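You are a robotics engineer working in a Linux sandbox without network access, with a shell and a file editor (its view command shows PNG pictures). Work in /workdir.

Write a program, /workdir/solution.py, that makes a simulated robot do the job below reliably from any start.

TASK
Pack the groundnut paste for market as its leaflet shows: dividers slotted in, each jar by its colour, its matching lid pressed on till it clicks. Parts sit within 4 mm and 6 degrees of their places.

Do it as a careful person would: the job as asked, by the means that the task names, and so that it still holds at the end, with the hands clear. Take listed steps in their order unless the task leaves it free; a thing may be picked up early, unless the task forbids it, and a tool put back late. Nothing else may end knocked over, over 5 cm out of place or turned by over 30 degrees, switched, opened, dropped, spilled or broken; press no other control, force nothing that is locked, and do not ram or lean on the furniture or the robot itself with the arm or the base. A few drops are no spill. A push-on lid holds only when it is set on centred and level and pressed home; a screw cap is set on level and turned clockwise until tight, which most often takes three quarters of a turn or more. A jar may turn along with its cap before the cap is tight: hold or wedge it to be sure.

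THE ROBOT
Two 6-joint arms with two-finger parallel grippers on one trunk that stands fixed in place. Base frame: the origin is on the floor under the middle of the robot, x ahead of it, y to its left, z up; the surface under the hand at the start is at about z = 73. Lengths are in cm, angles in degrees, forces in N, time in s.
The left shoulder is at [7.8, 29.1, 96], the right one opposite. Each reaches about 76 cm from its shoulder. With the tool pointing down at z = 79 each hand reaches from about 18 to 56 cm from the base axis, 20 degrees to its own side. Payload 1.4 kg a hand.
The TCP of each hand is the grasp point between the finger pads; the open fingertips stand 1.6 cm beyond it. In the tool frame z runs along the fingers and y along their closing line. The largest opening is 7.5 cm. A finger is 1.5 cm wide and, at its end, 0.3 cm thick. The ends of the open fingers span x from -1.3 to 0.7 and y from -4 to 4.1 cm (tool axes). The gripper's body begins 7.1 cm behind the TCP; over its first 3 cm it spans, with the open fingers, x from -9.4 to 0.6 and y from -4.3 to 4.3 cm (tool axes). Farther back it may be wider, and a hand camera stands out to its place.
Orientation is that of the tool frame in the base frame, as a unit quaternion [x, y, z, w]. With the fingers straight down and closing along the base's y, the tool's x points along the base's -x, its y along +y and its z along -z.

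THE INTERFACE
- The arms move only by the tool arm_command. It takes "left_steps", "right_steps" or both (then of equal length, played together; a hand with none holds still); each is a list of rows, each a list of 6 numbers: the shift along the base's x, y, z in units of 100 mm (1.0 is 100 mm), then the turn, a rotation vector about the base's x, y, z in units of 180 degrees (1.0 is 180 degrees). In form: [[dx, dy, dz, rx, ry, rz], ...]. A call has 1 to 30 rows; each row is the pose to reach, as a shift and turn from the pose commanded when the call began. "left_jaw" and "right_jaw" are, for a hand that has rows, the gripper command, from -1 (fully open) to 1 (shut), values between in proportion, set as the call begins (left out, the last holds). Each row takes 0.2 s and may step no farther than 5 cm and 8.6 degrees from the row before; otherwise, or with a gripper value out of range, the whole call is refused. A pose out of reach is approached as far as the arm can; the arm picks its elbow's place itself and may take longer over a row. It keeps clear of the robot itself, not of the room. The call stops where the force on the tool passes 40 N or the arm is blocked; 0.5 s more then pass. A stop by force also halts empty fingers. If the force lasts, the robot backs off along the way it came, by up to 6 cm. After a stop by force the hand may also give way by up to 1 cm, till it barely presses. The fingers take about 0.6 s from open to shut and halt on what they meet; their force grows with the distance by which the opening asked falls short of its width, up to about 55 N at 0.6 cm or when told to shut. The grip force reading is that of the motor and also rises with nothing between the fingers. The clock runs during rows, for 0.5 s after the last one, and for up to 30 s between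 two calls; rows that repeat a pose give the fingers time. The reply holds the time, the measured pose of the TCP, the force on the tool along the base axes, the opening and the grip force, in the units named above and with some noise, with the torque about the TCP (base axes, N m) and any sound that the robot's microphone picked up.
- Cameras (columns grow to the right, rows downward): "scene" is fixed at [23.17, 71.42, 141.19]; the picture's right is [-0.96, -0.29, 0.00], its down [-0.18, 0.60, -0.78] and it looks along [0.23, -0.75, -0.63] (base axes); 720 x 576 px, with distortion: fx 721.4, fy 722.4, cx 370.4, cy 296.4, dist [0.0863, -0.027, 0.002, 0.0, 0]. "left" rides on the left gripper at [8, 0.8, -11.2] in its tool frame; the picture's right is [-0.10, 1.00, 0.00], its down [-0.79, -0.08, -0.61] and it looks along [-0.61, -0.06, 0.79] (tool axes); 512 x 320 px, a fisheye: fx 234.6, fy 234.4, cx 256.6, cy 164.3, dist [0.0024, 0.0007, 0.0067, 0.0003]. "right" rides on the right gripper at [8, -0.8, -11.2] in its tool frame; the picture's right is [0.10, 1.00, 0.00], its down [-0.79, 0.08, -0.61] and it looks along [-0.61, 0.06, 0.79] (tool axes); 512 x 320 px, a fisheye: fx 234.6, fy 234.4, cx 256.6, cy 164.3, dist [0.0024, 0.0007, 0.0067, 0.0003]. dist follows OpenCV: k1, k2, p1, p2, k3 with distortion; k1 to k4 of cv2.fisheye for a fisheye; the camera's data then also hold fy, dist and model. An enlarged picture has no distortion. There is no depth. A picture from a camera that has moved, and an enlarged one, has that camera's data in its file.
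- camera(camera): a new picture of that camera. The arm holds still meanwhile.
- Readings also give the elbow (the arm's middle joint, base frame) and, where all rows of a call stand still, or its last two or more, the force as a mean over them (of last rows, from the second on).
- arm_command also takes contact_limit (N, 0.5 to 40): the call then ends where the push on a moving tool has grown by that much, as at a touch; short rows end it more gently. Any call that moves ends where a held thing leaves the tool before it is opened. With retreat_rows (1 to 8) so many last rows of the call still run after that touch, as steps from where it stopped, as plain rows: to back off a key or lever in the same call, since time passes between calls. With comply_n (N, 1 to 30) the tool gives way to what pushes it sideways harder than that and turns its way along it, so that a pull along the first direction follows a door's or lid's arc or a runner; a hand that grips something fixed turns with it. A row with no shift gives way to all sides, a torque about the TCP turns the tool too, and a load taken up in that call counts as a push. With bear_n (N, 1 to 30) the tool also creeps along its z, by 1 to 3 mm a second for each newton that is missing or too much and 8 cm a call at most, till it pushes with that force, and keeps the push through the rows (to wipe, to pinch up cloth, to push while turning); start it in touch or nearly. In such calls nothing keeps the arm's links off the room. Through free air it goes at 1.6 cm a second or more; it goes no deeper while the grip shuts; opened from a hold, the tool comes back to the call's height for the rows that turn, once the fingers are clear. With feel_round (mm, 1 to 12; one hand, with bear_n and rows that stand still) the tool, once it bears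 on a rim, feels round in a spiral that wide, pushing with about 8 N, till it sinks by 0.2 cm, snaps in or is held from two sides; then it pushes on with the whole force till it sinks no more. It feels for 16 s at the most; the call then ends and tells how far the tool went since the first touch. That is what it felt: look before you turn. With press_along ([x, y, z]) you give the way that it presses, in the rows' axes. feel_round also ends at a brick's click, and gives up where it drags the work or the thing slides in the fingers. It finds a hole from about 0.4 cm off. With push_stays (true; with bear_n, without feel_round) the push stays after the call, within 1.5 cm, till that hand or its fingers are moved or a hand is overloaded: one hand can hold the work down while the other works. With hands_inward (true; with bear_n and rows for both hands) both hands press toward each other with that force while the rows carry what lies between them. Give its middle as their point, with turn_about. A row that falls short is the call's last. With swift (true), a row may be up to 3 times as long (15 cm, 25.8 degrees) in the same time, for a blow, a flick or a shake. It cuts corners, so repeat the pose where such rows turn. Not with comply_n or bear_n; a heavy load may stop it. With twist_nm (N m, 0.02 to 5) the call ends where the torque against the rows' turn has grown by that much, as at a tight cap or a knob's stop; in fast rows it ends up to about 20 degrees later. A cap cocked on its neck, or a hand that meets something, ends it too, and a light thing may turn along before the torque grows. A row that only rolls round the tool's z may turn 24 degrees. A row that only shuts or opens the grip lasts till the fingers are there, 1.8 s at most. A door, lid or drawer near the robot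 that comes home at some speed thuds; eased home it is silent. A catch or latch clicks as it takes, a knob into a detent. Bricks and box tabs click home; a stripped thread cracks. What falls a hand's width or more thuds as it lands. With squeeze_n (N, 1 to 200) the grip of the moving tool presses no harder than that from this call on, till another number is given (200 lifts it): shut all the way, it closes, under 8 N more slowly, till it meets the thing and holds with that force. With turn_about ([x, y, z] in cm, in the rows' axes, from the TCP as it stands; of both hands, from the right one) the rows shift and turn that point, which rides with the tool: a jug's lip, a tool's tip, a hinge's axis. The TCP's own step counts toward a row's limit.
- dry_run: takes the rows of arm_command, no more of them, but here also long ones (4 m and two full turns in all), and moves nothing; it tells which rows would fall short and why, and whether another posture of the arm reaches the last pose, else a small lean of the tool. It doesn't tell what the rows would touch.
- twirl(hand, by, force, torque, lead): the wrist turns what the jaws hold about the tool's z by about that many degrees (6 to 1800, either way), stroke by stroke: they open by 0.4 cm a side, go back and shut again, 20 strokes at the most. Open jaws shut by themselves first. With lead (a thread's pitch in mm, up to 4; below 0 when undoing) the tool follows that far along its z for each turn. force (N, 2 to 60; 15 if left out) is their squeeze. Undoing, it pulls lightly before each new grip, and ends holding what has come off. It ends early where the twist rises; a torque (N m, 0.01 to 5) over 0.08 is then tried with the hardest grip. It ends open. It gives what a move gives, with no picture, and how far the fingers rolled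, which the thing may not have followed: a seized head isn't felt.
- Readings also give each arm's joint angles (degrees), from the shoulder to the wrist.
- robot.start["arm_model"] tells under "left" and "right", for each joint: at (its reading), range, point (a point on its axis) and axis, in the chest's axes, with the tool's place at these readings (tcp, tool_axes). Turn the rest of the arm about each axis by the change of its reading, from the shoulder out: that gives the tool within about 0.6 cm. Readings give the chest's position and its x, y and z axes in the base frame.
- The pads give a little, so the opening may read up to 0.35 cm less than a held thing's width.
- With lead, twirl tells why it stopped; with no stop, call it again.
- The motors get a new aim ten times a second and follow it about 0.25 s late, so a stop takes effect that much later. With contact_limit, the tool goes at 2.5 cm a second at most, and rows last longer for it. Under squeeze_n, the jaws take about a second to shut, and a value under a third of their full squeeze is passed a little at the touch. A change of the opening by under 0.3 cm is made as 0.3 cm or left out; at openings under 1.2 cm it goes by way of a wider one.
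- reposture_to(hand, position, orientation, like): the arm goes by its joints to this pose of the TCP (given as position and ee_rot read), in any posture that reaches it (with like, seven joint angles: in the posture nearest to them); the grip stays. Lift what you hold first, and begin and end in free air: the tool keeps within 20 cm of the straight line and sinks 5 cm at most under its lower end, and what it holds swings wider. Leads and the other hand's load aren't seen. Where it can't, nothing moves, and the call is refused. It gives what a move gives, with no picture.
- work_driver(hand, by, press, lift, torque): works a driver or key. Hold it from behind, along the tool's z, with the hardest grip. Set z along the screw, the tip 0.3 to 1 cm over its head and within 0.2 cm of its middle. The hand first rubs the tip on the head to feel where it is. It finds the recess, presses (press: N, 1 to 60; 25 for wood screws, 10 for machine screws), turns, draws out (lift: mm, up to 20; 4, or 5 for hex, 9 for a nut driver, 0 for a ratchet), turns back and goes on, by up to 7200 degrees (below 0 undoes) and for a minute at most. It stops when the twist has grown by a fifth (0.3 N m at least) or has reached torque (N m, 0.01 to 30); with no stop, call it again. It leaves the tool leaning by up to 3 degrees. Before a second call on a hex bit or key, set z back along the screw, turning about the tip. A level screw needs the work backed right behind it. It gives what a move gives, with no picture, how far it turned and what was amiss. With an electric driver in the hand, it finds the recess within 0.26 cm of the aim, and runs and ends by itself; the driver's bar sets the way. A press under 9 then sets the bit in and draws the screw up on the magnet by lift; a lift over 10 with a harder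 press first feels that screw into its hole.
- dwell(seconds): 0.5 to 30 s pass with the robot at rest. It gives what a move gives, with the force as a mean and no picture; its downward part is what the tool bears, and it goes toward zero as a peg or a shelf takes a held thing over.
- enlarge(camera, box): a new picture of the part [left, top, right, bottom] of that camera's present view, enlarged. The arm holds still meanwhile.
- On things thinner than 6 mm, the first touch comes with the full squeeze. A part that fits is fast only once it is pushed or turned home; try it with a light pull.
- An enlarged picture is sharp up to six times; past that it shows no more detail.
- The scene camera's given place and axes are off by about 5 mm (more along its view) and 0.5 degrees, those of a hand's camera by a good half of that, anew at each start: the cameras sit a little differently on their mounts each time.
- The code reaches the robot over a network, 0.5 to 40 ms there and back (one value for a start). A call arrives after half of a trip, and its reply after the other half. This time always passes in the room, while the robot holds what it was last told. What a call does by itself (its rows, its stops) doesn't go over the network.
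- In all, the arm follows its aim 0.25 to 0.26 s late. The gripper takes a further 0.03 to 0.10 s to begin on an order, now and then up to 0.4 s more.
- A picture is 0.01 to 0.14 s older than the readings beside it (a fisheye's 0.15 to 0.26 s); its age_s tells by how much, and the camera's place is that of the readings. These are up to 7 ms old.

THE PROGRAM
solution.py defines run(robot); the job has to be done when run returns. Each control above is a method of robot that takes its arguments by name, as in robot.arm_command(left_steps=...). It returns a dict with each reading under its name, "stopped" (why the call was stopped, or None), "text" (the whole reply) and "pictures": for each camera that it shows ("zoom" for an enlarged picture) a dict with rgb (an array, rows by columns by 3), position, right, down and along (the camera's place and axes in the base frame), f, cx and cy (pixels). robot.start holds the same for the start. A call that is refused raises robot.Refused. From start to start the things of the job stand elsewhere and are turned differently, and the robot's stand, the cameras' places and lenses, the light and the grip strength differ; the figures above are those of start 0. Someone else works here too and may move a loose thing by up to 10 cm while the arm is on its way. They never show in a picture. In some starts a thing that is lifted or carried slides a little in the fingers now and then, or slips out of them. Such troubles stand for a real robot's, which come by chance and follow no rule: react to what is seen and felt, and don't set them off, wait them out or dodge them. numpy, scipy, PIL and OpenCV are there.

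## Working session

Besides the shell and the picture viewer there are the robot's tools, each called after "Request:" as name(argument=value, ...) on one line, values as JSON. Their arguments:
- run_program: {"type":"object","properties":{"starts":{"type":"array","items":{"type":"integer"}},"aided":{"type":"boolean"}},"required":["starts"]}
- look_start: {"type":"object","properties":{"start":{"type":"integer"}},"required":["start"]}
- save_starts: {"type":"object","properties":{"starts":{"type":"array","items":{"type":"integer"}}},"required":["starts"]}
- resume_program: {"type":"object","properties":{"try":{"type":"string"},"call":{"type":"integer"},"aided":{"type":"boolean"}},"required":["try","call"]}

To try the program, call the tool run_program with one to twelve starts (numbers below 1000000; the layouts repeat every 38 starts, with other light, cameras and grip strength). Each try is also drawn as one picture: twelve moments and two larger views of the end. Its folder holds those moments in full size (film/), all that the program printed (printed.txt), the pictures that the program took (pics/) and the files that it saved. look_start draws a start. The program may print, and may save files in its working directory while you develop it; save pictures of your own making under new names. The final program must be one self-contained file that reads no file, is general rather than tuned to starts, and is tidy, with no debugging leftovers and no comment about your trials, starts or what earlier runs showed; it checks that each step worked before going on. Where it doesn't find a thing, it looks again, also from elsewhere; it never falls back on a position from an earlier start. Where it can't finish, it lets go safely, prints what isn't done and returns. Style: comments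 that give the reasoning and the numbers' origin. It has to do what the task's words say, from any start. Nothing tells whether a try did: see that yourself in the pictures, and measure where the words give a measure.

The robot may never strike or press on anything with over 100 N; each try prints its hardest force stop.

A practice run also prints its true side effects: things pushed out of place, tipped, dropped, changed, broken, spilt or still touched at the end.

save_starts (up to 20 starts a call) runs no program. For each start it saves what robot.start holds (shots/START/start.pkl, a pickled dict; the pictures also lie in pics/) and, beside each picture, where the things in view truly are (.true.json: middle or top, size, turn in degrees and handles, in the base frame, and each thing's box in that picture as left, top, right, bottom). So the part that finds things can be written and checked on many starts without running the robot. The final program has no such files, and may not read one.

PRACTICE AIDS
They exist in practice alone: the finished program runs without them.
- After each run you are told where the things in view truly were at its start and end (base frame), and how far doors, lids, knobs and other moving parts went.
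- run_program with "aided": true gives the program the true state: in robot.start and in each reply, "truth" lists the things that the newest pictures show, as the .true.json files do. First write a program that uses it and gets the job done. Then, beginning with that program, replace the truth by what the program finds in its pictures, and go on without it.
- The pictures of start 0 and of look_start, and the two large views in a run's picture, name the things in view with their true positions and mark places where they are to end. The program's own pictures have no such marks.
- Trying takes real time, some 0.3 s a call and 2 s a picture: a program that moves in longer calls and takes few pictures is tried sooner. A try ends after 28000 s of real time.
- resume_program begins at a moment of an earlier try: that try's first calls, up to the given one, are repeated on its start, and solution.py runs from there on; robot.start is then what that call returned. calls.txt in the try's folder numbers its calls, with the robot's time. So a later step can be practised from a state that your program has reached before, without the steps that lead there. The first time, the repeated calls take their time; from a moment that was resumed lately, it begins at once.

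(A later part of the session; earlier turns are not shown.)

```bash
cd /workdir/dev; cat src/40_arm.py src/50_world.py
```

```text
# ---------------------------------------------------------------------------
# An arm. Its joints are: swing, shoulder, elbow, wrist pitch, wrist side, roll.
# The lengths and ranges are those of robot.start["arm_model"].
# ---------------------------------------------------------------------------

UPPER_ARM, FOREARM, WRIST, STRAIGHT = 26.4, 25.22, 7.4, 13.76
TOOL_FROM_WRIST = np.array([4.4, 0.0, 16.63])
DOWN = np.diag([-1.0, 1.0, -1.0])
# The ranges less some room for the dither; the elbow stays well short of straight.
LOWEST = np.array([-120.0, -60.0, 29.0, -85.0, -80.0, -115.0])
HIGHEST = np.array([120.0, 110.0, 165.0, 85.0, 80.0, 115.0])
# Friction holds each joint until its command is about this far off. The signs
# make the joints' swings cancel at the tool, so that dithered rows stay short.
DEAD_BAND = np.array([0.55, 2.2, -1.6, -1.3, -1.1, 0.8])
# The joints are springs; these rates (N m per degree) make the read force match the one asked for.
STIFFNESS = np.radians([80.0, 80.0, 80.0, 10.0, 10.0, 10.0])
FULL_OPENING = 7.5
# The part of a hand's picture that shows the fingers, what they hold and what lies round it.
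AT_THE_FINGERS = [106, 0, 406, 260]


def shoulder(side):
    return np.array([6.0, 30.0 * side, 96.0])


def forward(side, q):
    a, b, c = np.cumsum(q[1:4])
    out = 2.0 + UPPER_ARM * sin(a) + FOREARM * sin(b - STRAIGHT) + WRIST * sin(c)
    up = UPPER_ARM * cos(a) + FOREARM * cos(b - STRAIGHT) + WRIST * cos(c)
    R = turn(2, q[0]) @ turn(1, c - 180) @ turn(0, q[4]) @ turn(2, q[5]) @ DOWN
    return pose(shoulder(side) + out * toward(q[0]) + up * UP + R @ TOOL_FROM_WRIST, R)


def inverse(side, T, elbow=STRAIGHT):
    """The joints for a tool pose. Where the elbow would have to be straighter than given, the tool falls short."""
    wrist = T[:3, 3] - T[:3, :3] @ TOOL_FROM_WRIST - shoulder(side)
    swing = bearing(wrist)
    M = turn(2, -swing) @ T[:3, :3] @ DOWN
    pitch = 180 + bearing((M[2, 2], M[0, 2]))
    out, up = norm(wrist[:2]) - 2.0 - WRIST * sin(pitch), wrist[2] - WRIST * cos(pitch)
    bend = np.degrees(np.arccos(np.clip(
        (out ** 2 + up ** 2 - UPPER_ARM ** 2 - FOREARM ** 2) / (2 * UPPER_ARM * FOREARM), -1, cos(elbow - STRAIGHT))))
    a = bearing((up, out)) - bearing((UPPER_ARM + FOREARM * cos(bend), FOREARM * sin(bend)))
    b = bend + STRAIGHT
    return np.array([swing, a, b, pitch - a - b, -np.degrees(np.arcsin(M[1, 2])), bearing((M[1, 1], M[1, 0]))])


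def limbs(side, T):
    """Points along an arm whose tool is at T: from the shoulder by elbow and wrist to the tool, and back to the camera."""
    swing, lift = inverse(side, T)[:2]
    chain = [shoulder(side), shoulder(side) + UPPER_ARM * (sin(lift) * toward(swing) + cos(lift) * UP),
             *apply(T, [-TOOL_FROM_WRIST, (0, 0, 0), (8, 0, -11.2)])]
    return np.vstack([np.linspace(a, b, 6) for a, b in zip(chain, chain[1:])])


def attitude(heading, tilt):
    """Tool axes with a level closing line, the fingers leaning from straight down toward the heading."""
    return turn(2, heading) @ turn(1, -tilt) @ DOWN


class Trouble(Exception):
    """A step did not go as planned; the text says what was seen or felt."""


class Stopped(Trouble):
    """The robot has ended a move early."""


class Lost(Trouble):
    def __init__(self, thing, text=None):
        super().__init__(text or f"the {thing} is not where it was")
        self.thing = thing


class Arm:
    """Takes and gives true poses: `offsets` holds how far the joints lie from their readings."""

    def __init__(self, robot, name):
        self.robot, self.name, self.side = robot, name, 1 if name == "left" else -1
        self.offsets = np.zeros(6)
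        self.snaps = 0
        self.take(robot.start)
        # Where the joints would come to rest without friction; all rows count from here.
        self.rest, self.unsure = self.joints, 20.0
        self.given_mount = self.mount = inv(self.tool) @ View(robot.start["pictures"][name]).T
        # What it holds, that thing's pose in the tool's frame, and the hold that was planned for it.
        self.held, self.grip, self.hold = None, None, None
        self.views = []     # the latest pictures of a held divider, in the tool's frame

    def take(self, reply):
        R = Rotation.from_quat(reply[self.name + "_ee_rot"]).as_matrix()
        self.joints = inverse(self.side, pose(reply[self.name + "_position"], R))
        self.opening = reply[self.name + "_opening"]
        self.snaps += any("heard" in line and ("snap" in line or "click" in line) for line in reply["text"].splitlines())
        self.reply = reply

    @property
    def tool(self):
        return forward(self.side, self.joints + self.offsets)

    @property
    def aim(self):
        return forward(self.side, self.rest + self.offsets)

    def solve(self, T):
        """The joint readings that come nearest to a pose."""
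        return np.clip(inverse(self.side, T, LOWEST[2] + self.offsets[2]) - self.offsets, LOWEST, HIGHEST)

    def slack(self, T):
        """Degrees left to the nearest joint limit; below zero out of reach."""
        q = inverse(self.side, T) - self.offsets
        return min((q - LOWEST).min(), (HIGHEST - q).min())

    def look(self, wide=False):
        """A picture of the hand's camera, whole or enlarged, with the best known pose of that camera."""
        # The picture is older than its readings, so the elbow must have stopped ringing.
        for _ in range(4):
            before = self.tool
            self.play([self.rest])
            if gap(before, self.tool)[0] < 0.05:
                break
        if wide:
            view = View(self.robot.camera(camera=self.name)["pictures"][self.name])
        else:
            view = View(self.robot.enlarge(camera=self.name, box=AT_THE_FINGERS)["pictures"]["zoom"])
        self.joints = view.joints = inverse(self.side, view.T @ inv(self.given_mount))
        self.place(view)
        return view

    def place(self, view):
        """Brings a view and the held thing in line with what is now known of the arm's errors."""
        tool = forward(self.side, view.joints + self.offsets)
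        view.T, view.hand = tool @ self.mount, hand_mask(tool, self.opening)
        if self.held:
            self.held.T = self.tool @ self.grip

    def find_mount(self, views):
        """The camera sits up to 1 cm off its given mount; its pictures of the open fingers tell how."""
        for view in views:
            view.T, view.hand = self.given_mount, [(np.eye(4), PALM_MASK)]
        fingers = [(pose((0, s * self.opening / 2, 0)), FINGERS[s]) for s in (-1, 1)]
        columns = np.kron(np.eye(2), self.given_mount[:3, :3]) @ spread(0.3, [0.3, 0.3, 0.5])
        fit, _ = best_fit(views, fingers, [], self.given_mount[:3, 3], [columns, 1.5 * columns, 2 * columns], 0.52)
        note("fingers", fit)
        if fit.score < 0.35:
            raise Trouble(f"the {self.name} camera does not show its fingers")
        self.mount = inv(fit.motion) @ self.given_mount

    def play(self, path, opening=None, **options):
        """Runs rows through these joint readings, in as many calls as it takes."""
        if opening is not None:
            options[self.name + "_jaw"] = float(1 - 2 * opening / FULL_OPENING)
        # A row may step 5 cm and 8.6 degrees at most; longer steps are split.
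        chain, path = [self.rest] + list(path), []
        for a, b in zip(chain, chain[1:]):
            shift, angle = gap(forward(self.side, a), forward(self.side, b))
            path += list(np.linspace(a, b, int(max(shift / 4.5, angle / 7.8)) + 2)[1:])
        for first in range(0, len(path), 30):
            part, base = path[first:first + 30], forward(self.side, self.rest)
            options[self.name + "_steps"] = [
                [*((T[:3, 3] - base[:3, 3]) / 10).tolist(), *(rotvec(T[:3, :3] @ base[:3, :3].T) / 180).tolist()]
                for T in (forward(self.side, q) for q in part)]
            try:
                self.take(self.robot.arm_command(**options))
            except self.robot.Refused as refusal:
                raise Trouble(f"a move was refused: {refusal}") from refusal
            if self.reply[self.name + "_joint angles"][3] < STRAIGHT + 3:
                self.unlock()
                raise Trouble(f"the {self.name} elbow locked straight")
            # A row that would meet the robot's own body ends the call too, which does no harm near its goal.
            if self.reply["stopped"] or "out of reach" in self.reply["text"]:
                self.rest, self.unsure = self.joints, 20.0
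                if self.reply["stopped"] or gap(self.tool, forward(self.side, path[-1] + self.offsets))[0] > 1:
                    raise Stopped(f"the {self.name} arm was stopped: {self.reply['stopped'] or 'out of reach'}")
                return
            self.rest = part[-1]

    def unlock(self):
        """Rows can't bend an elbow back that has passed through straight; a move by the joints can."""
        T = forward(self.side, inverse(self.side, raised(forward(self.side, self.joints), 6), LOWEST[2] + 10))
        like = list(self.reply[self.name + "_joint angles"])
        like[3] = LOWEST[2] + 10
        with contextlib.suppress(self.robot.Refused):
            self.take(self.robot.reposture_to(
                hand=self.name, position=T[:3, 3].tolist(), orientation=Rotation.from_matrix(T[:3, :3]).as_quat().tolist(),
                like=like))
        self.rest, self.unsure = self.joints, 20.0

    def rows(self, poses, pace):
        """Joint readings along a chain of poses, `pace` cm or 2.5 times as many degrees apart."""
        chain = [self.aim] + list(poses)
        spans = [max(d, a / 2.5) for d, a in map(gap, chain, chain[1:])]
        marks = np.r_[0, np.cumsum(spans) + 1e-6 * np.arange(1, len(chain))]
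        path = []
        for mark in np.linspace(0, marks[-1], int(np.ceil(marks[-1] / pace)) + 1)[1:]:
            i = min(np.searchsorted(marks, mark), len(spans))
            T = between(chain[i - 1], chain[i], (mark - marks[i - 1]) / (marks[i] - marks[i - 1]))
            path.append(self.solve(T))
        return path

    def glide(self, poses, pace=2.5, **options):
        """A plain move, which friction leaves up to 1 cm off."""
        path = self.rows(poses, pace)
        self.play(path + path[-1:], **options)
        self.unsure += 0.7

    def ease(self, goal, pace=0.4, fade=18, free=True, **options):
        """A move that ends within about 1.5 mm sideways and 3 mm in height.

        The commands swing across each joint's dead band, which cancels the friction
        while the joints themselves swing far less, and the swing fades out at the end.
        In free air the arm's resting place then also shows how much it sags.
        """
        shift, angle = gap(self.aim, goal)
        path = self.rows([goal], max(pace, shift / 26, angle / 65))
        moving, fading = [(q, 1.0) for q in path], [(path[-1], size) for size in np.linspace(1.0, 0.3, fade)]
        try:
            for part in [moving + fading] if len(path) + fade < 30 else [moving, fading]:
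                self.play([q + DEAD_BAND * size * (-1) ** (i // 2) for i, (q, size) in enumerate(part)] + path[-1:], **options)
        except Stopped:
            if self.reply["stopped"]:
                raise
            # Right beside its own body the robot shuns the swing and short rows, while a long one leads away.
            return self.play(path[-1:] * 3, **options)
        if free:
            # A running mean, as the scatter of one move is as large as the sag.
            gain = self.unsure / (self.unsure + 1)
            self.rest, self.unsure = self.rest + gain * (self.joints - self.rest), gain + 0.05

    def bear(self, steps, point, swing=1.0):
        """Dithered rows through (tool pose, downward force in N) at a point of the tool's frame.

        Merely aiming lower would make the soft arm slide outward on what it meets.
        Here each joint's spring is wound by just its share of a vertical force.
        """
        path = []
        for T, force in steps:
            q = self.solve(T)
            z = [apply(forward(self.side, q + self.offsets + 0.01 * e), point)[2] / 100 for e in np.eye(7, 6)]
            path.append(q + np.subtract(z[6], z[:6]) / np.radians(0.01) * force / STIFFNESS)
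        self.play([q + DEAD_BAND * swing * (-1) ** (i // 2) for i, q in enumerate(path)] + path[-1:])

    def jaws(self, opening, rows=3, **options):
        self.play([self.rest] * rows, opening, **options)


# ---------------------------------------------------------------------------
# The map of the bench, and the arms' errors
# ---------------------------------------------------------------------------

# The leaflet's steps: what goes in, and its seats in the crate's frame.
STEPS = [("long", None, [flat(0, 0, FLOOR)]), ("short", None, [flat(x, 0, FLOOR, 90) for x in (-CROSS_X, CROSS_X)])] + [
    (kind, colour, [flat(x, y, z) for x in (-CELL_X, 0, CELL_X)])
    for kind, z in (("jar", FLOOR), ("lid", FLOOR + LID_SEAT)) for colour, y in (("red", CELL_Y), ("yellow", -CELL_Y))]


class Thing:
    def __init__(self, kind, T, colour=None, carrier=None):
        self.colour = colour
        self.become(kind, T)
        self.carrier = carrier      # the rack or the crate that it stands in
        self.seat = None            # the place in the crate's frame that it has been packed into
        self.missing = False        # whether it has to be sought again
        self.fixes = 0              # how often its place has been corrected

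    def become(self, kind, T):
        self.kind, self.T, self.solids, self.hull = kind, T, SHAPES[kind](self.colour), HULLS[kind]
        self.height = max(solid.corners[:, 2].max() for solid in self.hull)

    def __str__(self):
        names = {"long": "long divider", "short": "short divider", "capped": "jar with its lid",
                 "fallen": "jar on its side", "inverted": "jar on its head"}
        return f"{self.colour or ''} {names.get(self.kind, self.kind)}".strip()


def upright(T):
    """The nearest pose that stands on the table."""
    return flat(*T[:2, 3], TABLE, yaw_of(T))


class Bench:
    """Knows where things are, and learns the arms' errors from every sight of the crate.

    A Kalman filter holds the joint offsets of both arms and the crate's x, y and yaw.
    """

    def __init__(self, robot):
        self.robot = robot
        self.arms = [Arm(robot, "left"), Arm(robot, "right")]
        self.state = np.zeros(15)
        self.cov = np.diag(np.square([1.0, 1.5, 1.5, 3.0, 2.0, 3.5] * 2 + [0.0] * 3))
        for i, arm in enumerate(self.arms):
            arm.offsets = self.state[6 * i:6 * i + 6]
        self.crate, self.things = None, []
        self.home = None                # where the crate stood at first
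        self.zone = np.zeros((0, 2))    # where the job's things stood at first
        self.failures = []              # the tool poses of grasps that went wrong
        self.blanks = []                # the places at which a thing was looked for in vain

    def all(self, kind, colour=None):
        return [thing for thing in self.things if thing.kind == kind and colour in (None, thing.colour)]

    def loose(self, kind, colour=None):
        return [thing for thing in self.all(kind, colour) if thing.seat is None]

    def packed(self):
        return [thing for thing in self.things if thing.seat is not None and thing.carrier]

    def open_seats(self, kind, seats):
        taken = [thing.seat for thing in self.packed() if thing.kind == kind]
        taken += [thing.seat @ pose(LID_SEAT * UP) for thing in self.all("capped") if kind == "lid"]
        return [seat for seat in seats if all(gap(seat, other)[0] > 1 for other in taken)]

    def failed(self, tool, points):
        """How often a try has gone wrong with these points of the hand within 5 cm of where they would be now."""
        return sum(norm(apply(other, points) - apply(tool, points), axis=1).max() < 5 for other in self.failures)

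    def family(self, thing):
        """A thing and all that stands in it."""
        return [thing] + [other for other in self.things if other.carrier is thing]

    def bodies(self, *but):
        return [(thing.T, thing.solids) for thing in self.things if thing not in but] + [(np.eye(4), [SLAB_MASK])]

    def move(self, thing, T):
        motion = T @ inv(thing.T)
        for member in self.family(thing):
            member.T = motion @ member.T

    @contextlib.contextmanager
    def imagine(self, thing, T):
        """Has a thing stand elsewhere on the map for a while."""
        before = thing.T
        self.move(thing, T)
        try:
            yield
        finally:
            self.move(thing, before)

    @contextlib.contextmanager
    def only(self, things):
        """Has the map hold just these things for a while."""
        before, self.things = self.things, things
        try:
            yield
        finally:
            self.things = before

    def put_crate(self, T):
        self.move(self.crate, T)
        self.state[12:] = T[0, 3], T[1, 3], yaw_of(T)

    def loosen_crate(self, shift, angle):
        """The crate may have moved by so much."""
        self.cov[12:, 12:] += np.diag(np.square([shift, shift, angle]))

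    def sight_crate(self, view, arm, hiding=()):
        """Fits the crate, updates the filter and the view, and leaves the crate as this view shows it."""
        arm.place(view)
        self.move(self.crate, flat(*self.state[12:14], TABLE, self.state[14]))
        pivot, first, q = self.crate.T[:3, 3] + RIM * UP, 6 * self.arms.index(arm), view.joints + arm.offsets
        # The twist by which each number of the state would move the crate in the view.
        H = np.zeros((6, 15))
        H[[3, 4, 2], [12, 13, 14]] = 1
        for j, e in enumerate(np.eye(6)):
            M = forward(arm.side, q + 0.01 * e) @ inv(forward(arm.side, q))
            H[:, first + j] = -np.r_[rotvec(M[:3, :3]), apply(M, pivot) - pivot] / 0.01
        # Three cases: the joints' usual play, which no offset explains; more play; a crate that has moved.
        covs, roots = [], []
        for play, shift, angle in ((0.15, 0.05, 0.1), (0.45, 0.2, 0.5), (0.2, 2.0, 6.0)):
            covs.append(self.cov + np.diag(np.square([0.0] * 12 + [shift, shift, angle])))
            roots.append(np.linalg.cholesky(H @ covs[-1] @ H.T + np.diag(np.square([2.5 * play] * 3 + [play] * 3))))
        # Jars hide most of the walls from a low camera, but not the dividers, which sit to within 1 mm.
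        frame = [self.crate] + [thing for thing in self.packed() if thing.kind not in ROUND]
        others = self.bodies(*frame) + list(hiding)
        fit, case = best_fit([view], [(thing.T, thing.solids) for thing in frame], others, pivot, roots, 0.62)
        note(f"crate{case}", fit)
        # Shifted by a whole cell the crate still scores up to 0.6, so a big change needs a clear fit.
        # A flat view of a full crate shows few edges, which can only confirm that it has stayed.
        if fit.score < (0.43, 0.52, 0.62)[case] or fit.count < (12 if case == 0 and fit.score > 0.5 else 25):
            raise Lost(self.crate)
        seen = inv(view.T) @ fit.motion @ self.crate.T
        gain = covs[case] @ H.T @ inv(roots[case]).T
        self.state += gain @ fit.z
        self.cov = covs[case] - gain @ (np.eye(6) - fit.cov) @ gain.T
        # The offsets change a little with posture and load.
        self.cov[first:first + 6, first:first + 6] += np.eye(6) * 0.05 ** 2
        arm.place(view)
        self.move(self.crate, view.T @ seen)

    def sight(self, views, thing, shift, lean=0.4, lift=0.15):
        """Finds a standing thing again that is known to within about `shift`."""
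        family, yaw = self.family(thing), 0 if thing.kind in ROUND else 3
        spreads = [spread([lean, lean, yaw * size], [size, size, lift + size / 5]) for size in (shift, 2 * shift + 0.2)]
        fit, wide = best_fit(views, [(member.T, member.solids) for member in family], self.bodies(*family),
                          thing.T[:3, 3] + UP, spreads, 0.62)
        note(str(thing), fit)
        # A jar's brown edges hardly show on the table, and in the crate half of them lie in the dark.
        least = 0.2 if thing.seat is not None else 0.3 if thing.kind in ("jar", *UPSET) else 0.45
        # A wide search may settle on a neighbour, so it has to do better, and must not end at a twin's place.
        found = fit.motion @ thing.T
        nearest = min([thing] + self.all(thing.kind, thing.colour), key=lambda twin: gap(twin.T, found)[0])
        if fit.score < least + 0.12 * wide * (shift > 0.5) or fit.count < 12 or nearest is not thing:
            raise Lost(thing)
        self.move(thing, found)

    def sight_held(self, view, arm):
        """Follows how the held thing sits in the fingers. Gives how well this view shows it there."""
        if arm.held.kind not in LENGTH:
            return fit_grip(arm, [view.carried(arm.tool, self.bodies(arm.held))], [SNUG, (0.5, 5)])
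        # A divider is seen edge on, and edges behind it can pass for its ends. So only small
        # changes are sought, and they have to show before three backgrounds.
        arm.views = arm.views[-2:] + [view.carried(arm.tool, [])]
        fit_grip(arm, arm.views, [SNUG])
        return grip_fit(arm, arm.views[-1:], *SNUG).score


# How far a thing usually slides and turns in the fingers from one look to the next.
SNUG = (0.08, 1.0)


def grip_fit(arm, views, slide, pitch):
    """Fits the held thing to views in the tool's frame.

    It can slide along the pads and turn about the pinch; the pads keep it from leaning toward either of them.
    """
    thing, across, up = arm.held, np.array([0.0, 1.0, 0.0]), arm.grip[:3, 2]
    # A divider may be lighter or darker than what lies behind it, so its colour is left open.
    solids, swing = (divider_shape(LENGTH[thing.kind], "table"), 0.2) if thing.kind in LENGTH else (thing.solids, 0)
    axes = np.kron(np.eye(2), np.c_[np.cross(across, up), across, up])
    return Fit(views, [(arm.grip, solids)], [], np.array(PINCH), axes @ spread([0, pitch, swing], [slide, 0.06, slide]))


def fit_grip(arm, views, plays):
    """Takes over the narrowest of these fits, unless a wider one is clearly better. Gives its score."""
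    fits = [grip_fit(arm, views, *play) for play in plays]
    fit = max(fits, key=lambda fit: fit.score - 0.04 * fits.index(fit))
    note("held " + str(arm.held), fit, fits)
    arm.grip = fit.motion @ arm.grip
    arm.held.T = arm.tool @ arm.grip
    return fit.score
```

```bash
cd /workdir/dev; cat src/60_plan.py; cat src/90_job.py
```

```text
# ---------------------------------------------------------------------------
# Choosing grasps
# ---------------------------------------------------------------------------

# Per kind: the height of the fingertips over its foot, its width there, and the
# openings to take it and to let it go in the crate.
TIP, WIDTH, TAKE, LEAVE = ({kind: numbers[i] for kind, numbers in {
    "long": (1.6, BOARD, 3.6, 1.8),
    "short": (1.6, BOARD, 3.6, 1.8),
    "jar": (3.9, 2 * JAR_R, FULL_OPENING, 6.1),
    "inverted": (3.9, 2 * JAR_R, FULL_OPENING, FULL_OPENING),
    "fallen": (1.4, 2 * JAR_R, FULL_OPENING, FULL_OPENING),
    "lid": (0.45, 2 * LID_R, FULL_OPENING, 6.2),
    "capped": (LID_SEAT + 0.45, 2 * LID_R, 6.6, 6.2),
    "wall": (2.4, WALL + LINER, 3.0, 2.2),
}.items()} for i in range(4))
# Where along a divider it may be taken; a short one has the long one under its middle.
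# For a fallen jar this is how far to one side: beside a wall, a finger may roll it into the middle.
# For a standing one it is how much higher: with the fingers on its neck, the camera may clear the crate.
ALONG = {"long": (0.0, -5.0, -7.0), "short": (-2.6,), "fallen": (0.0, -0.7, 0.7, -1.4, 1.4, -1.9, 1.9), "jar": (0.0, 1.2)}
# A lean adds reach, but lowers the camera behind the fingers toward the table. Leaning back keeps it off the slab.
TILTS = (-22, -12, -3, 5, 12, 19, 26, 32, 37, 41, 45, 49, 53, 57, 61, 65)
# To turn a jar by a right angle, the hand has to lean far one way and then the other.
TURNING_TILTS = (-44, -36, -28, -20, -12, 20, 28, 36, 44, 52)
RELAY_COST = 1.4


@functools.cache
def hand_points(opening):
    """Balls that cover a hand, in tool axes: centres and radii. The first 72 are the fingers."""
    levels = np.array([(1.55, -0.4, 0.25), (0.6, -1.3, 0.45), (-0.35, -2.2, 0.6), (-1.3, -3.1, 0.8),
                       (-3.3, -5.6, 1.6), (-5.3, -8.0, 2.4)])
    balls = [(x, s * (opening / 2 + y), z, 0.1 if z > -2 else 0.4) for s in (-1, 1) for z, back, thick in levels
             for x in (0.65, (0.65 + back) / 2, back) for y in (0, thick)]
    half = max(3.7, opening / 2 + 2.0)
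    balls += [(x, y, z, 0.6) for x in (0.9, -4.2, -9.4) for y in np.linspace(-half, half, 5) for z in (-6.4, -10)]
    balls += [(4, 0, -11.5, 1.2), (8.2, -0.8, -11.5, 2.0), (8.2, 0.8, -11.5, 2.0), (-4.4, 0, -15, 4.0)]
    return np.array(balls)[:, :3], np.array(balls)[:, 3]


def fingertip(R):
    """The lowest point of shut fingers whose axes are R, in those axes."""
    points = hand_points(0)[0][:72]
    heights = points @ R[2]
    return points[heights < heights.min() + 0.01].mean(0)


def distance(points, things):
    """How far each point lies from the nearest of the things."""
    gaps = np.full(len(points), np.inf)
    for thing in things:
        local = apply(inv(thing.T), points)
        for solid in thing.hull:
            gaps = np.minimum(gaps, solid.distance(local))
    return gaps


def berth(points, radii):
    """The least gap between these balls and the robot's slab or its shoulders."""
    slab = (points[:, ::2] - (SLAB_X, SLAB_Z)).max(1)
    shoulders = norm(abs(points[:, :2]) - shoulder(1)[:2], axis=1) - SHOULDER_R
    return (np.minimum(slab, shoulders) - radii).min()


def room(points, radii, things):
    """The least gap between these balls and the things, the table or the robot."""
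    return min((np.minimum(distance(points, things), points[:, 2] - TABLE) - radii).min(), berth(points, radii))


def trespass(bench, points, radii, y):
    """How far these balls stand out sideways beyond where the job's things are, and a thing at y.

    The neighbours' things, which the map lacks, stand as little as 4.5 cm beyond the outermost.
    """
    sides = np.r_[bench.zone[:, 1], y]
    return max(0, (points[:, 1] + radii).max() - sides.max() - 4, sides.min() - 4 - (points[:, 1] - radii).min())


def blind(arm, tool, T):
    """Whether the slab hides a thing at T from the camera of a hand at this pose."""
    eye = (tool @ arm.mount)[:3, 3]
    return SLAB_MASK.hit(eye, unit(T[None, :3, 3] + UP - eye))[0][0] < np.inf


class Hold:
    """How a hand has a thing at one place. Its key is what a carry keeps; see `all_keys`."""

    def __init__(self, kind, key, heading):
        self.kind, self.key, self.heading, self.cost = kind, key, heading, np.inf
        self.arm, self.tilt, self.along = key[:3]

    def tool(self, T):
        """The tool's pose for the thing standing at T."""
        heading = self.heading
        if self.kind not in ROUND:
            heading += (yaw_of(T) - heading + 45) % 90 - 45
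        # A lying jar is pinched on the hand's side of its middle, where the hand will be above it once it stands.
        if self.kind == "fallen":
            R, back = attitude(heading, self.tilt), 1.1 * np.sign(self.tilt) * abs(cos(heading - yaw_of(T)))
            return pose(apply(T, UP * (JAR_R - 0.3)) + turn(2, heading) @ (-back, self.along, 0) - R @ PINCH, R)
        # The pinch lies 0.8 cm beyond the TCP, and the fingertips' corner is their lowest point.
        spot = apply(T, UP * TIP[self.kind]) + UP * (1.55 * cos(self.tilt) + 0.65 * sin(abs(self.tilt)))
        spot += self.along * (UP if self.kind == "jar" else toward(heading))
        return pose(spot - toward(heading) * 0.8 * sin(self.tilt), attitude(heading, self.tilt))


def all_keys(arms, kind):
    """The arm, its lean, the place along the thing and, on a fallen jar, the heading counted from its mouth."""
    keys = list(itertools.product(arms, TURNING_TILTS if kind in UPSET else TILTS, ALONG.get(kind, (0.0,))))
    if kind == "fallen":
        # It is short enough to be taken by its ends, too.
        return [(*key, facing) for key in keys for facing in range(0, 360, 180 if key[2] else 90)]
    # The neck is only worth it for a hand that lies flat.
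    return [key for key in keys if not (kind == "jar" and key[2] and key[1] < 41)]


def best_holds(bench, thing, T, opening, keys=None):
    """For each key, the cheapest hold of the thing at T."""
    points, radii = hand_points(opening)
    # A thing may have been seen a few millimetres too low.
    T = raised(T, max(0, TABLE - T[2, 3]))
    others = [other for other in bench.things if other is not thing and norm(other.T[:2, 3] - T[:2, 3]) < 45]
    itself, best = Thing(thing.kind, T, thing.colour), {}
    for key in all_keys(bench.arms, thing.kind) if keys is None else keys:
        arm, tilt, along, *facing = key
        outward = bearing(T[:3, 3] - shoulder(arm.side))
        headings = outward + np.arange(-90, 91, 10) if thing.kind in ROUND else yaw_of(T) + np.array(facing or (0, 180))
        ranked = []
        for heading in headings:
            hold = Hold(thing.kind, key, heading)
            tool = hold.tool(T)
            slack = min(arm.slack(tool), arm.slack(raised(tool, 7)))
            if slack > 0:
                # From a lean of 28 degrees on, the camera looks too flat to judge distance well; a lid's seat needs that most.
                flatness = max(0, tilt - 28) / (4 if T[2, 3] > TABLE + RIM else 10)
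                strain = abs(tilt - 15) / 25 + flatness + abs(along) / (15 if thing.kind in LENGTH else 1.1)
                ranked.append((strain + abs(wrap(heading - outward)) / 120 + max(0, 15 - slack) / 6, hold, tool))
        for strain, hold, tool in sorted(ranked, key=lambda entry: entry[0]):
            if key in best and strain >= best[key].cost:
                break
            placed = apply(tool, points)
            free = min(room(placed[:72], radii[:72], others) + 0.3, room(placed[72:], radii[72:], others + [itself]))
            # The robot shuns its own body by its readings, which may be 2 cm off.
            hold.cost = (strain + 3 * max(0, 0.6 - free) + max(0, 2 - berth(placed, radii))
                         + 0.6 * trespass(bench, placed, radii, T[1, 3]) + 1.5 * (blind(arm, tool, T) + bench.failed(tool, points)))
            if free > 0.1 and (key not in best or hold.cost < best[key].cost):
                best[key] = hold
    return best


def opening_for(thing):
    """Among the jars in the crate there is no room to open fully."""
    return TAKE["capped" if thing.carrier and thing.kind in ROUND else thing.kind]


def easiest(holds):
    return min(holds.values(), key=lambda hold: hold.cost)


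def cheapest(takes, leaves):
    """The best carry between two places, as (cost, hold to take, hold to leave)."""
    pairs = [(takes[key].cost + leaves[key].cost, takes[key], leaves[key]) for key in takes if key in leaves]
    return min(pairs, key=lambda pair: pair[0], default=(np.inf, None, None))


def free_spots(bench, thing):
    """Places among the job's things with room to set a jar or lid down, the handiest for both arms first."""
    points, fence = GROUND[::4, ::4].reshape(-1, 3), ConvexHull(bench.zone).equations
    points = points[((points[:, :2] @ fence[:, :2].T + fence[:, 2]).max(1) < 0)
                    & (distance(points + UP, [other for other in bench.things if other is not thing]) > JAR_R + 2.2)]
    while len(points):
        spot = points[norm(points[:, :2] - (42, 0), axis=1).argmin()]
        points = points[norm(points - spot, axis=1) > 5]
        yield flat(*spot)


def relay(bench, thing, takes, leaves=None):
    """The best spot on the table at which to change the hold: (cost, hold to take, hold to leave, spot).

    With no seat to go on to, the spot has to suit a time when the crate is full.
    """
    ways = [(np.inf, None, None, None)]
    with bench.only(bench.things + ([] if leaves else [Thing("load", bench.crate.T)])):
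        for spot in itertools.islice(free_spots(bench, thing), 14):
            halfway = best_holds(bench, thing, spot, FULL_OPENING)
            cost, first, second = cheapest(takes, halfway)
            if first:
                # Setting down on the bare table needs little care.
                cost -= 0.7 * second.cost
                ways.append((cost + (cheapest(halfway, leaves)[0] if leaves else easiest(halfway).cost), first, second, spot))
            if sum(way[0] < np.inf for way in ways) == 4:
                break
    return min(ways, key=lambda way: way[0])


def route(bench, thing, takes, leaves):
    """The best next carry toward a seat: (hold to take, hold to leave, spot on the table or None for the seat)."""
    cost, first, second = cheapest(takes, leaves)
    if thing.kind in ROUND and leaves and cost > easiest(takes).cost + easiest(leaves).cost + RELAY_COST + 0.5:
        detour, *way = relay(bench, thing, takes, leaves)
        if detour + RELAY_COST < cost:
            return way
    if not first:
        raise Trouble(f"no hold of the {thing} reaches its place")
    return first, second, None


# ---------------------------------------------------------------------------
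# The job
# ---------------------------------------------------------------------------

# The task allows 4 mm, and the views from above are good to 1 mm, at worst to 2 mm.
# A jar that keeps coming to rest off its middle is allowed a little more each time.
WELL_CENTRED, PER_FIX = 0.21, 0.025


def choose(bench, things, seats):
    """Pairs things with seats so that all carries are easy, and gives the one to begin with: (thing, hold, seat)."""
    kind = things[0].kind
    leaves = [best_holds(bench, things[0], bench.crate.T @ seat, LEAVE[kind]) for seat in seats]
    takes = {thing: best_holds(bench, thing, thing.T, opening_for(thing)) for thing in things}
    # The near ones may be what is in the way of the far ones.
    things = [thing for thing in things if takes[thing]]
    if not things:
        raise Trouble(f"a {next(iter(takes))} is out of reach")
    if not all(leaves):
        raise Trouble(f"the place of a {things[0]} is out of reach")
    costs = np.array([[cheapest(takes[thing], holds)[0] for holds in leaves] for thing in things])
    detours = np.add.outer([easiest(takes[thing]).cost for thing in things], [easiest(holds).cost for holds in leaves])
    detours += RELAY_COST + 0.8 if kind in ROUND else 100
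    pairs = zip(*linear_sum_assignment(np.minimum(costs, detours)))
    # The far seats come first, as the hand would otherwise have to reach over full ones.
    i, j = max(pairs, key=lambda pair: (bench.crate.T @ seats[pair[1]])[0, 3] + easiest(leaves[pair[1]]).cost)
    thing = things[i]
    hold = route(bench, thing, takes[thing], leaves[j])[0]
    note("PLAN", thing, thing.T[:2, 3], seats[j][:2, 3], hold.arm.name, hold.tilt, hold.along, round(hold.heading), costs[i, j].round(1))
    return thing, hold, seats[j]


def deliver(bench, arm, seats):
    """Brings the held thing to one of these seats, or to the table if another hold would do much better."""
    thing, key = arm.held, arm.hold.key
    leaves = [best_holds(bench, thing, bench.crate.T @ seat, LEAVE[thing.kind]) for seat in seats]
    seat, holds = min(zip(seats, leaves), key=lambda pair: pair[1][key].cost if key in pair[1] else np.inf)
    _, hold, spot = route(bench, thing, {key: arm.hold}, holds)
    if spot is not None:
        note("RELAY", spot[:2, 3])
        return set_down(bench, hold, spot)
    if thing.kind == "lid":
        return cap(Setting(bench, hold, seat, min(bench.all("jar"), key=lambda jar: gap(jar.seat, seat)[0])))
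    return (stand_in if thing.kind in ROUND else slot_in)(Setting(bench, hold, seat))


def check_dividers(bench, kind):
    """Checks from above that the dividers of this kind are down at both ends."""
    inspect(bench, bench.all(kind))
    for thing in bench.all(kind):
        high = misfit(thing, bench.crate.T @ thing.seat)[:, 2].max()
        note("CHECK", thing, misfit(thing, bench.crate.T @ thing.seat).ravel())
        if high > 0.45:
            thing.seat = None
            raise Trouble(f"the {thing} stands {high:.1f} cm too high")
        thing.T = bench.crate.T @ thing.seat
    return True


def straighten(bench):
    """Checks the jars from above, and sets right those that are amiss. Tells whether all were right."""
    jars, amiss = [thing for thing in bench.packed() if thing.kind in ROUND], []
    inspect(bench, jars)
    for thing in jars:
        off = misfit(thing, bench.crate.T @ thing.seat)[0]
        if thing.kind == "jar" and (off[2] > 0.5 or norm(off[:2]) > 0.9):
            thing.seat = None
            raise Trouble(f"a {thing} is not down in its cell")
        # Pressing a lid on shakes the other jars about, so they are centred once all have theirs.
        if thing.kind == "capped" and not bench.all("lid") and norm(off[:2]) > WELL_CENTRED + PER_FIX * thing.fixes:
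            amiss.append(thing)
    for thing in amiss:
        thing.fixes += 1
        holds = best_holds(bench, thing, thing.T, TAKE[thing.kind])
        if not holds:
            raise Trouble(f"the {thing} is out of reach")
        hold = easiest(holds)
        note("PLAN", "fix", thing.T[:2, 3], thing.seat[:2, 3], hold.arm.name, hold.tilt, hold.along, round(hold.heading), hold.cost)
        grip(bench, thing, hold)
        centre(Setting(bench, hold.arm.hold, thing.seat))
    return not amiss


def advance(bench, kind, colour, seats):
    """Does the next thing that a step needs. Tells whether the step is done and checked."""
    arm, seats = next((arm for arm in bench.arms if arm.held), None), bench.open_seats(kind, seats)
    upset = [thing for thing in bench.things if thing.kind in UPSET]
    if arm and arm.held.kind == "capped":
        stand_in(Setting(bench, arm.hold, arm.held.seat))
    elif arm and (arm.held.kind, arm.held.colour) == (kind, colour):
        if kind in ROUND or not fetch_far_crate(bench):
            deliver(bench, arm, seats)
    elif arm:
        (turn_over if arm.held.kind in UPSET else put_aside)(bench, arm)
    elif any(set_right(bench, jar) for jar in upset):
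        pass
    elif not seats:
        return straighten(bench) if kind in ROUND else check_dividers(bench, kind)
    elif upset and not bench.loose(kind, colour):
        raise Lost(upset[0], f"the {upset[0]} can't be stood up where it lies")
    elif not (fetch_far_thing(bench) if kind in ROUND else shift_rack(bench) or fetch_far_crate(bench)):
        thing, hold, seat = choose(bench, bench.loose(kind, colour), seats)
        take(bench, thing, hold)
        deliver(bench, hold.arm, [seat])
    return False


def recover(bench, trouble):
    """Gets the hands clear again, and brings the map up to date."""
    if isinstance(trouble, Lost):
        trouble.thing.missing = True
        bench.blanks.append(trouble.thing.T)
    for arm in bench.arms:
        if arm.held and not holds(arm, arm.held.kind):
            arm.held.T, arm.held.missing, arm.held = arm.tool @ arm.grip, True, None
        if arm.held and isinstance(trouble, Jammed):
            arm.held.carrier = bench.crate
            let_go(arm, LEAVE[arm.held.kind])
        if lowest(arm, arm.tool) < CRUISE:
            if not arm.held:
                arm.jaws(min(FULL_OPENING, arm.opening + 1.2))
            points, radii = hand_points(arm.opening)
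            outward = np.clip(2 - berth(apply(arm.tool, points), radii), 0, 2)
            arm.ease(shifted(arm.tool, (outward, 0, CRUISE - lowest(arm, arm.tool))), pace=0.6, fade=4, free=False)
        if not arm.held:
            arm.jaws(FULL_OPENING)
    bench.loosen_crate(0.5, 2.0)
    for thing in bench.things:
        if thing.missing:
            find_again(bench, thing)
            thing.missing = False


def pack(bench, kind, colour, seats):
    """One step of the leaflet. Each trouble is reported, and the step goes on from what is then seen."""
    trouble = None
    for _ in range(12):
        try:
            if trouble:
                recover(bench, trouble)
            if any(advance(bench, kind, colour, seats) for _ in range(16)):
                return
            break
        except Trouble as new:
            print(f"Trouble: {new}.")
            note("trouble", new)
            trouble = new
    raise Trouble(f"the step of the {Thing(kind, None, colour)}s")


def free_hand(bench, arm):
    """What a hand still holds is stood on a free spot, or else on what lies right under it."""
    with contextlib.suppress(Trouble):
        if arm.held.kind in ("jar", "lid"):
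            put_aside(bench, arm)
        else:
            arm.glide([raised(arm.tool, TABLE - lowest(arm, arm.tool))], pace=0.4, contact_limit=8)
    if arm.held:
        let_go(arm, LEAVE[arm.held.kind])


def run(robot):
    bench, left = Bench(robot), list(STEPS)
    try:
        survey(bench)
        while left:
            pack(bench, *left[0])
            del left[0]
        print("The crate is packed.")
    except Trouble as trouble:
        print(f"Gave up on {trouble}. Not done:", ", ".join(f"{Thing(kind, None, colour)}s" for kind, colour, _ in left))
    for arm in sorted(bench.arms, key=lambda arm: not arm.held):
        with contextlib.suppress(Trouble):
            if arm.held:
                free_hand(bench, arm)
            park(arm)
```

```bash
cd /workdir/dev; cat src/70_survey.py
```

```text
# ---------------------------------------------------------------------------
# Getting about, and surveying the bench
# ---------------------------------------------------------------------------

# A lidded jar in the crate stands 7.5 cm high, and a plain move may sag by 1 cm.
CRUISE = TABLE + 9.2
# Things of the neighbouring benches stand up to 21 cm high.
ALOFT = TABLE + 28
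# High places to look from, each for either arm: how far before the crate, how far
# from it toward the arm's own side, and the lean.
LOOKOUTS = ((24, 12, -8), (4, 16, 8), (13, 3, 0))
MORE_LOOKOUTS = ((14, 24, 0), (24, 0, -15), (0, 5, 15))
# The same from where a lost thing was last seen.
NEAR_LOOKOUTS = ((8, 0, 0), (0, 9, 12), (0, -9, 12))
COLOURS = ("red", "yellow")


def lowest(arm, tool):
    """The height of the lowest point of a hand and its load; over the robot's slab the hand counts as lower."""
    points, radii = hand_points(arm.opening)
    x, _, z = apply(tool, points).T - radii
    low = (z - (x < SLAB_X + 1) * (SLAB_Z + 1 - CRUISE)).min()
    if arm.held:
        low = min(low, apply(tool @ arm.grip, arm.held.hull[0].corners)[:, 2].min())
    return low


def travel(arm, goal, **options):
    """Up, over everything in a straight line, and down to the goal."""
    start, poses = arm.aim, []
    joints = inverse(arm.side, start), inverse(arm.side, goal)
    for t in np.linspace(0, 1, 13):
        # The wrist turns as its joints would, so it never passes their limits.
        R = forward(arm.side, joints[0] + t * (joints[1] - joints[0]))[:3, :3]
        T = pose(between(start, goal, t)[:3, 3], R)
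        # Between a high and a low place, most of the way is gone high.
        T[2, 3] = min(start[2, 3] + 4 * t * max(0, goal[2, 3] - start[2, 3]),
                      max(start[2, 3], goal[2, 3]), goal[2, 3] + 4 * (1 - t) * max(0, start[2, 3] - goal[2, 3]))
        poses.append(raised(T, max(0, CRUISE - lowest(arm, T))))
    arm.glide(poses + [goal], **options)


def within_reach(arm, goal):
    """A pose to look from, drawn back toward the shoulder as far as the arm needs."""
    while arm.slack(goal) < 6 and norm((goal[:3, 3] - shoulder(arm.side))[:2]) > 35:
        goal = shifted(goal, unit((shoulder(arm.side) - goal[:3, 3]) * [1, 1, 0]))
    return goal


def park(arm):
    """To the side and high, out of the other arm's way and mostly out of the scene camera's."""
    goal = pose((26, 38 * arm.side, ALOFT), DOWN)
    if gap(arm.aim, goal)[0] > 3:
        travel(arm, goal)


def call_up(bench, arm):
    """Only one arm works at a time."""
    for other in bench.arms:
        if other is not arm:
            park(other)


def lookouts(bench, arms, spots, thing=None):
    """Views of the bench from one high place after another, round the crate or another thing."""
    for arm, (x, y, tilt) in itertools.product(arms, spots):
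        call_up(bench, arm)
        middle = (thing or bench.crate).T[:3, 3] if bench.crate else (50, 0)
        travel(arm, within_reach(arm, pose((max(21, middle[0] - x), middle[1] + y * arm.side, ALOFT), attitude(0, tilt))))
        yield arm.look(wide=True)


def search_views(bench, first):
    """Ever more views for a search: from this arm, the other, further places, and the scene camera."""
    arms = sorted(bench.arms, key=lambda arm: arm is not first)
    yield from lookouts(bench, arms, LOOKOUTS)
    yield from lookouts(bench, arms, MORE_LOOKOUTS)
    park(arms[1])
    yield View(bench.robot.camera(camera="scene")["pictures"]["scene"])


def aligned(bench, views):
    """An arm's errors change with its posture, so each view is turned until the crate shows where it is mapped."""
    for view in views:
        fit = Fit([view], [(thing.T, thing.solids) for thing in bench.family(bench.crate)], [], view.T[:3, 3], spread(2.0, 0.4))
        yield Overview(view.carried(fit.motion, []) if fit.score > 0.45 and fit.count > 100 else view)


def spot_crate(bench, views):
    """Finds the crate by pictures whose camera may yet be some degrees off."""
    crate, best = bench.crate or Thing("crate", flat(0, 0, TABLE)), (0.55, None)
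    packed = [thing for thing in bench.packed() if not thing.missing]
    for overview in map(Overview, views):
        for T in [crate.T] * (crate is bench.crate) + [T for _, T in overview.propose([crate] + packed)[:2]]:
            inside = [(T @ inv(crate.T) @ thing.T, thing.solids) for thing in packed]
            fit = Fit([overview.view], [(T, CRATE)] + inside, [], T[:3, 3] + RIM * UP, spread([2.0, 2.0, 3.0], 1.5))
            note("spot crate", fit)
            if fit.count > 100 and fit.score > best[0]:
                best = fit.score, fit.motion @ T
        if best[0] > 0.66:
            break
    if best[1] is None:
        raise Trouble("the crate is not to be seen")
    if not bench.crate:
        bench.crate = crate
        bench.things.append(crate)
    bench.put_crate(upright(best[1]))
    bench.loosen_crate(2.5, 4.0)


def overhead(bench, arm, thing, swing=0, tilt=10):
    """A picture from so close above a thing that the crate would just fit in."""
    call_up(bench, arm)
    middle = upright(thing.T)[:3, 3]
    heading = bearing(middle - shoulder(arm.side)) + swing
    goal = within_reach(arm, pose(middle + 15 * UP - (4 + tilt / 3) * toward(heading), attitude(heading, tilt)))
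    travel(arm, goal)
    arm.ease(goal, fade=10)
    return arm.look()


def nearest_arm(bench, thing):
    """The arm to look at a thing with; a hand that holds something can't let the other one by."""
    return min(bench.arms, key=lambda arm: (not arm.held, norm(thing.T[:3, 3] - shoulder(arm.side))))


def crate_views(bench):
    """Three views into the crate, each placed by the crate as it shows there."""
    arm, views, seen = nearest_arm(bench, bench.crate), [], []
    for swing in (-50, 0, 50):
        views.append(overhead(bench, arm, bench.crate, swing, 0))
        bench.sight_crate(views[-1], arm)
        seen.append(bench.crate.T)
    return [view.carried(T @ inv(bench.crate.T), []) for view, T in zip(views, seen)]


def inspect(bench, things):
    """Measures how these things stand in the crate."""
    views = crate_views(bench)
    for thing in things:
        if thing.kind in LENGTH:
            # Its slots let it do no more than stand too high, at one end or both.
            axes = np.kron(np.eye(2), thing.T[:3, :3])
            fit, _ = best_fit(views, [(thing.T, thing.solids)], bench.bodies(thing), thing.T[:3, 3],
                              [axes @ spread([0, 10 * lift, 0], [0.06, 0.06, lift]) for lift in (0.05, 0.3, 0.8)], 0.55)
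            note(str(thing), fit)
            if fit.score < 0.3:
                raise Lost(thing)
            thing.T = fit.motion @ thing.T
        elif thing.kind == "jar":
            bench.sight(views, thing, 0.2, lean=0.3, lift=0.05)
        elif thing.kind == "capped":
            # Only the lid's rim is sharp enough for this, and its height is known.
            place = bench.crate.T @ thing.seat
            fit = Fit(views, [(place, thing.solids[-1:])], bench.bodies(thing) + [(place, thing.solids[:-1])],
                      place[:3, 3], spread(0, [0.25, 0.25, 0.02]))
            note("lid of " + str(thing), fit)
            if fit.score < 0.2:
                raise Lost(thing)
            thing.T = fit.motion @ place
    note("inspect", bench)


def calibrate(bench, arm):
    """Looks at the crate from three sides, which tells the arm's joint offsets and its camera's mount."""
    for _ in range(3):
        views = [overhead(bench, arm, bench.crate, swing, tilt) for swing, tilt in ((0, 10), (-50, 25), (50, 5))]
        arm.find_mount(views)
        try:
            for view in views:
                bench.sight_crate(view, arm)
            note("calibrated", arm, bench)
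            return
        except Lost:
            spot_crate(bench, search_views(bench, arm))
    raise Lost(bench.crate)


def rack_load(rack):
    """The three dividers as they stand in a full rack."""
    return [Thing(kind, rack.T @ flat(0, y, RACK_FLOOR), carrier=rack)
            for kind, y in (("long", RACK_PITCH), ("short", 0), ("short", -RACK_PITCH))]


def sightings(bench, overview, family):
    """Where a view shows the first of these things, with the others in it: (evidence, pose)."""
    thing, found = family[0], []
    for likeness, T in overview.propose(family):
        foot = T[:3, 3] + 1.5 * UP
        sight_line = foot + np.outer(np.arange(12), unit(overview.view.T[:3, 3] - foot))
        if thing.kind == "leaflet":
            return [(likeness, T)]
        # What seems to stand in or behind another thing is its label, or a drawing on the leaflet.
        if distance(sight_line, bench.things).min() > 0.5:
            fit = Fit([overview.view], [(T @ inv(thing.T) @ member.T, member.solids) for member in family],
                      bench.bodies(), foot, spread([1, 1, 0 if thing.kind in ROUND else 3], 0.6))
            note("find " + str(thing), fit)
            T = flat(*(fit.motion @ T)[:2, 3], T[2, 3], yaw_of(fit.motion @ T))
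            # Chance likenesses score up to about 0.45, and true ones about 0.7.
            if fit.score > 0.42 and fit.count > 15 and all(gap(T, other)[0] > 4 for _, other in found):
                found.append((likeness * min(1, (fit.score - 0.4) / 0.25), T))
    return found


def locate(bench, models, count, known, more):
    """The `count` best attested places of things like these families, as (kind, pose).

    It takes all known views, and as many more as it needs.
    """
    def weight(place):
        # Chance likenesses rarely show twice; each place begins with an empty entry.
        lone, blanks = len(place) == 2 and bool(models[0][0].colour), sum(gap(T, place[0][2])[0] < 4 for T in bench.blanks)
        return sum(evidence ** 2 for evidence, _, _ in place) * 0.45 ** (lone + blanks)

    def near(T, places):
        return [place for place in places if norm((place[0][2] - T)[:2, 3]) < (4.5 if models[0][0].colour else 10)]

    places, chosen = [[] for _ in models], []
    for number, overview in enumerate(itertools.chain(known, more), 1):
        for family, own in zip(models, places):
            for evidence, T in sightings(bench, overview, family):
                if not near(T, own):
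                    own.append([(0, None, T)])
                place = near(T, own)[0]
                place.append((evidence, family[0].kind, T))
                place.sort(key=lambda sighting: -sighting[0])
        chosen = []
        for place in sorted(sum(places, []), key=weight, reverse=True):
            if not near(place[0][2], chosen):
                chosen.append(place)
        note("places", models[0][0], [(round(weight(p), 2), p[0][1][0] + str(len(p) - 1), p[0][2][:2, 3]) for p in chosen])
        if number >= len(known) and len(chosen) >= count and weight(chosen[count - 1]) > 0.5:
            break
    if len(chosen) < count:
        raise Trouble(f"a {models[0][0]} is not to be seen")
    return [place[0][1:] for place in chosen[:count]]


def survey(bench):
    """Makes the map: first the crate, by which the arms are calibrated, then all the rest."""
    right = bench.arms[1]
    at_start = [View(bench.robot.start["pictures"][name]) for name in ("left", "right", "scene")]
    spot_crate(bench, itertools.chain(at_start, search_views(bench, right)))
    known = []
    for arm in bench.arms[::-1]:
        calibrate(bench, arm)
        known += lookouts(bench, [arm], LOOKOUTS)
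    known = list(aligned(bench, known))

    def more(views=aligned(bench, lookouts(bench, bench.arms, MORE_LOOKOUTS))):
        for overview in views:
            known.append(overview)
            yield overview

    for kind, colour in [("leaflet", None), ("rack", None)] + list(itertools.product(("jar", "lid"), COLOURS)):
        model = Thing(kind, flat(0, 0, TABLE), colour)
        family = [model] + (rack_load(model) if kind == "rack" else [])
        # The leaflet's foot is too far for the hands' low cameras to place it well.
        views = ([Overview(at_start[-1])], itertools.chain(known, more())) if kind == "leaflet" else (list(known), more())
        for _, T in locate(bench, [family], 3 if kind in ROUND else 1, *views):
            thing = Thing(kind, T, colour)
            bench.things += [thing] + (rack_load(thing) if kind == "rack" else [])
    bench.home = upright(bench.crate.T)
    bench.zone = np.array([thing.T[:2, 3] for thing in bench.things if thing.kind != "leaflet"])
    note("map", bench)


def find_again(bench, thing):
    """A thing has been moved or dropped. Those like it can't be told from it, so all are sought."""
    arm = nearest_arm(bench, thing)
    if thing is bench.crate:
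        spot_crate(bench, search_views(bench, arm))
        bench.sight_crate(overhead(bench, arm, thing), arm)
        return
    if norm(thing.T[:2, 3] - bench.crate.T[:2, 3]) < CRATE_X and thing.carrier in (None, bench.crate):
        with contextlib.suppress(Lost):
            bench.sight(crate_views(bench), thing, 0.6, lean=3, lift=1.5)
            thing.carrier = bench.crate
            return
        thing.carrier = thing.seat = None
    thing = thing.carrier or thing
    if thing.kind in LENGTH:
        raise Trouble(f"the {thing} has fallen out of its slots")
    sought, models = bench.loose(thing.kind, thing.colour), [bench.family(thing)]
    if thing.kind in ("jar", *UPSET):
        # A dropped jar may stand on either end, or lie on the table or on the crate's rim.
        sought = [jar for kind in ("jar", *UPSET) for jar in bench.loose(kind, thing.colour)]
        models = [[Thing(kind, flat(0, 0, TABLE + z), thing.colour)]
                  for kind, z in (("jar", 0), ("inverted", 0), ("fallen", 0), ("fallen", RIM))]
    with bench.only([other for other in bench.things if other not in sought and other.carrier not in sought]):
        views = aligned(bench, itertools.chain(lookouts(bench, [arm], NEAR_LOOKOUTS, thing), search_views(bench, arm)))
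        places = locate(bench, models, len(sought), list(itertools.islice(views, len(NEAR_LOOKOUTS))), views)
    for other, (kind, T) in zip(sought, places):
        bench.move(other, T)
        other.become(kind, T)
```

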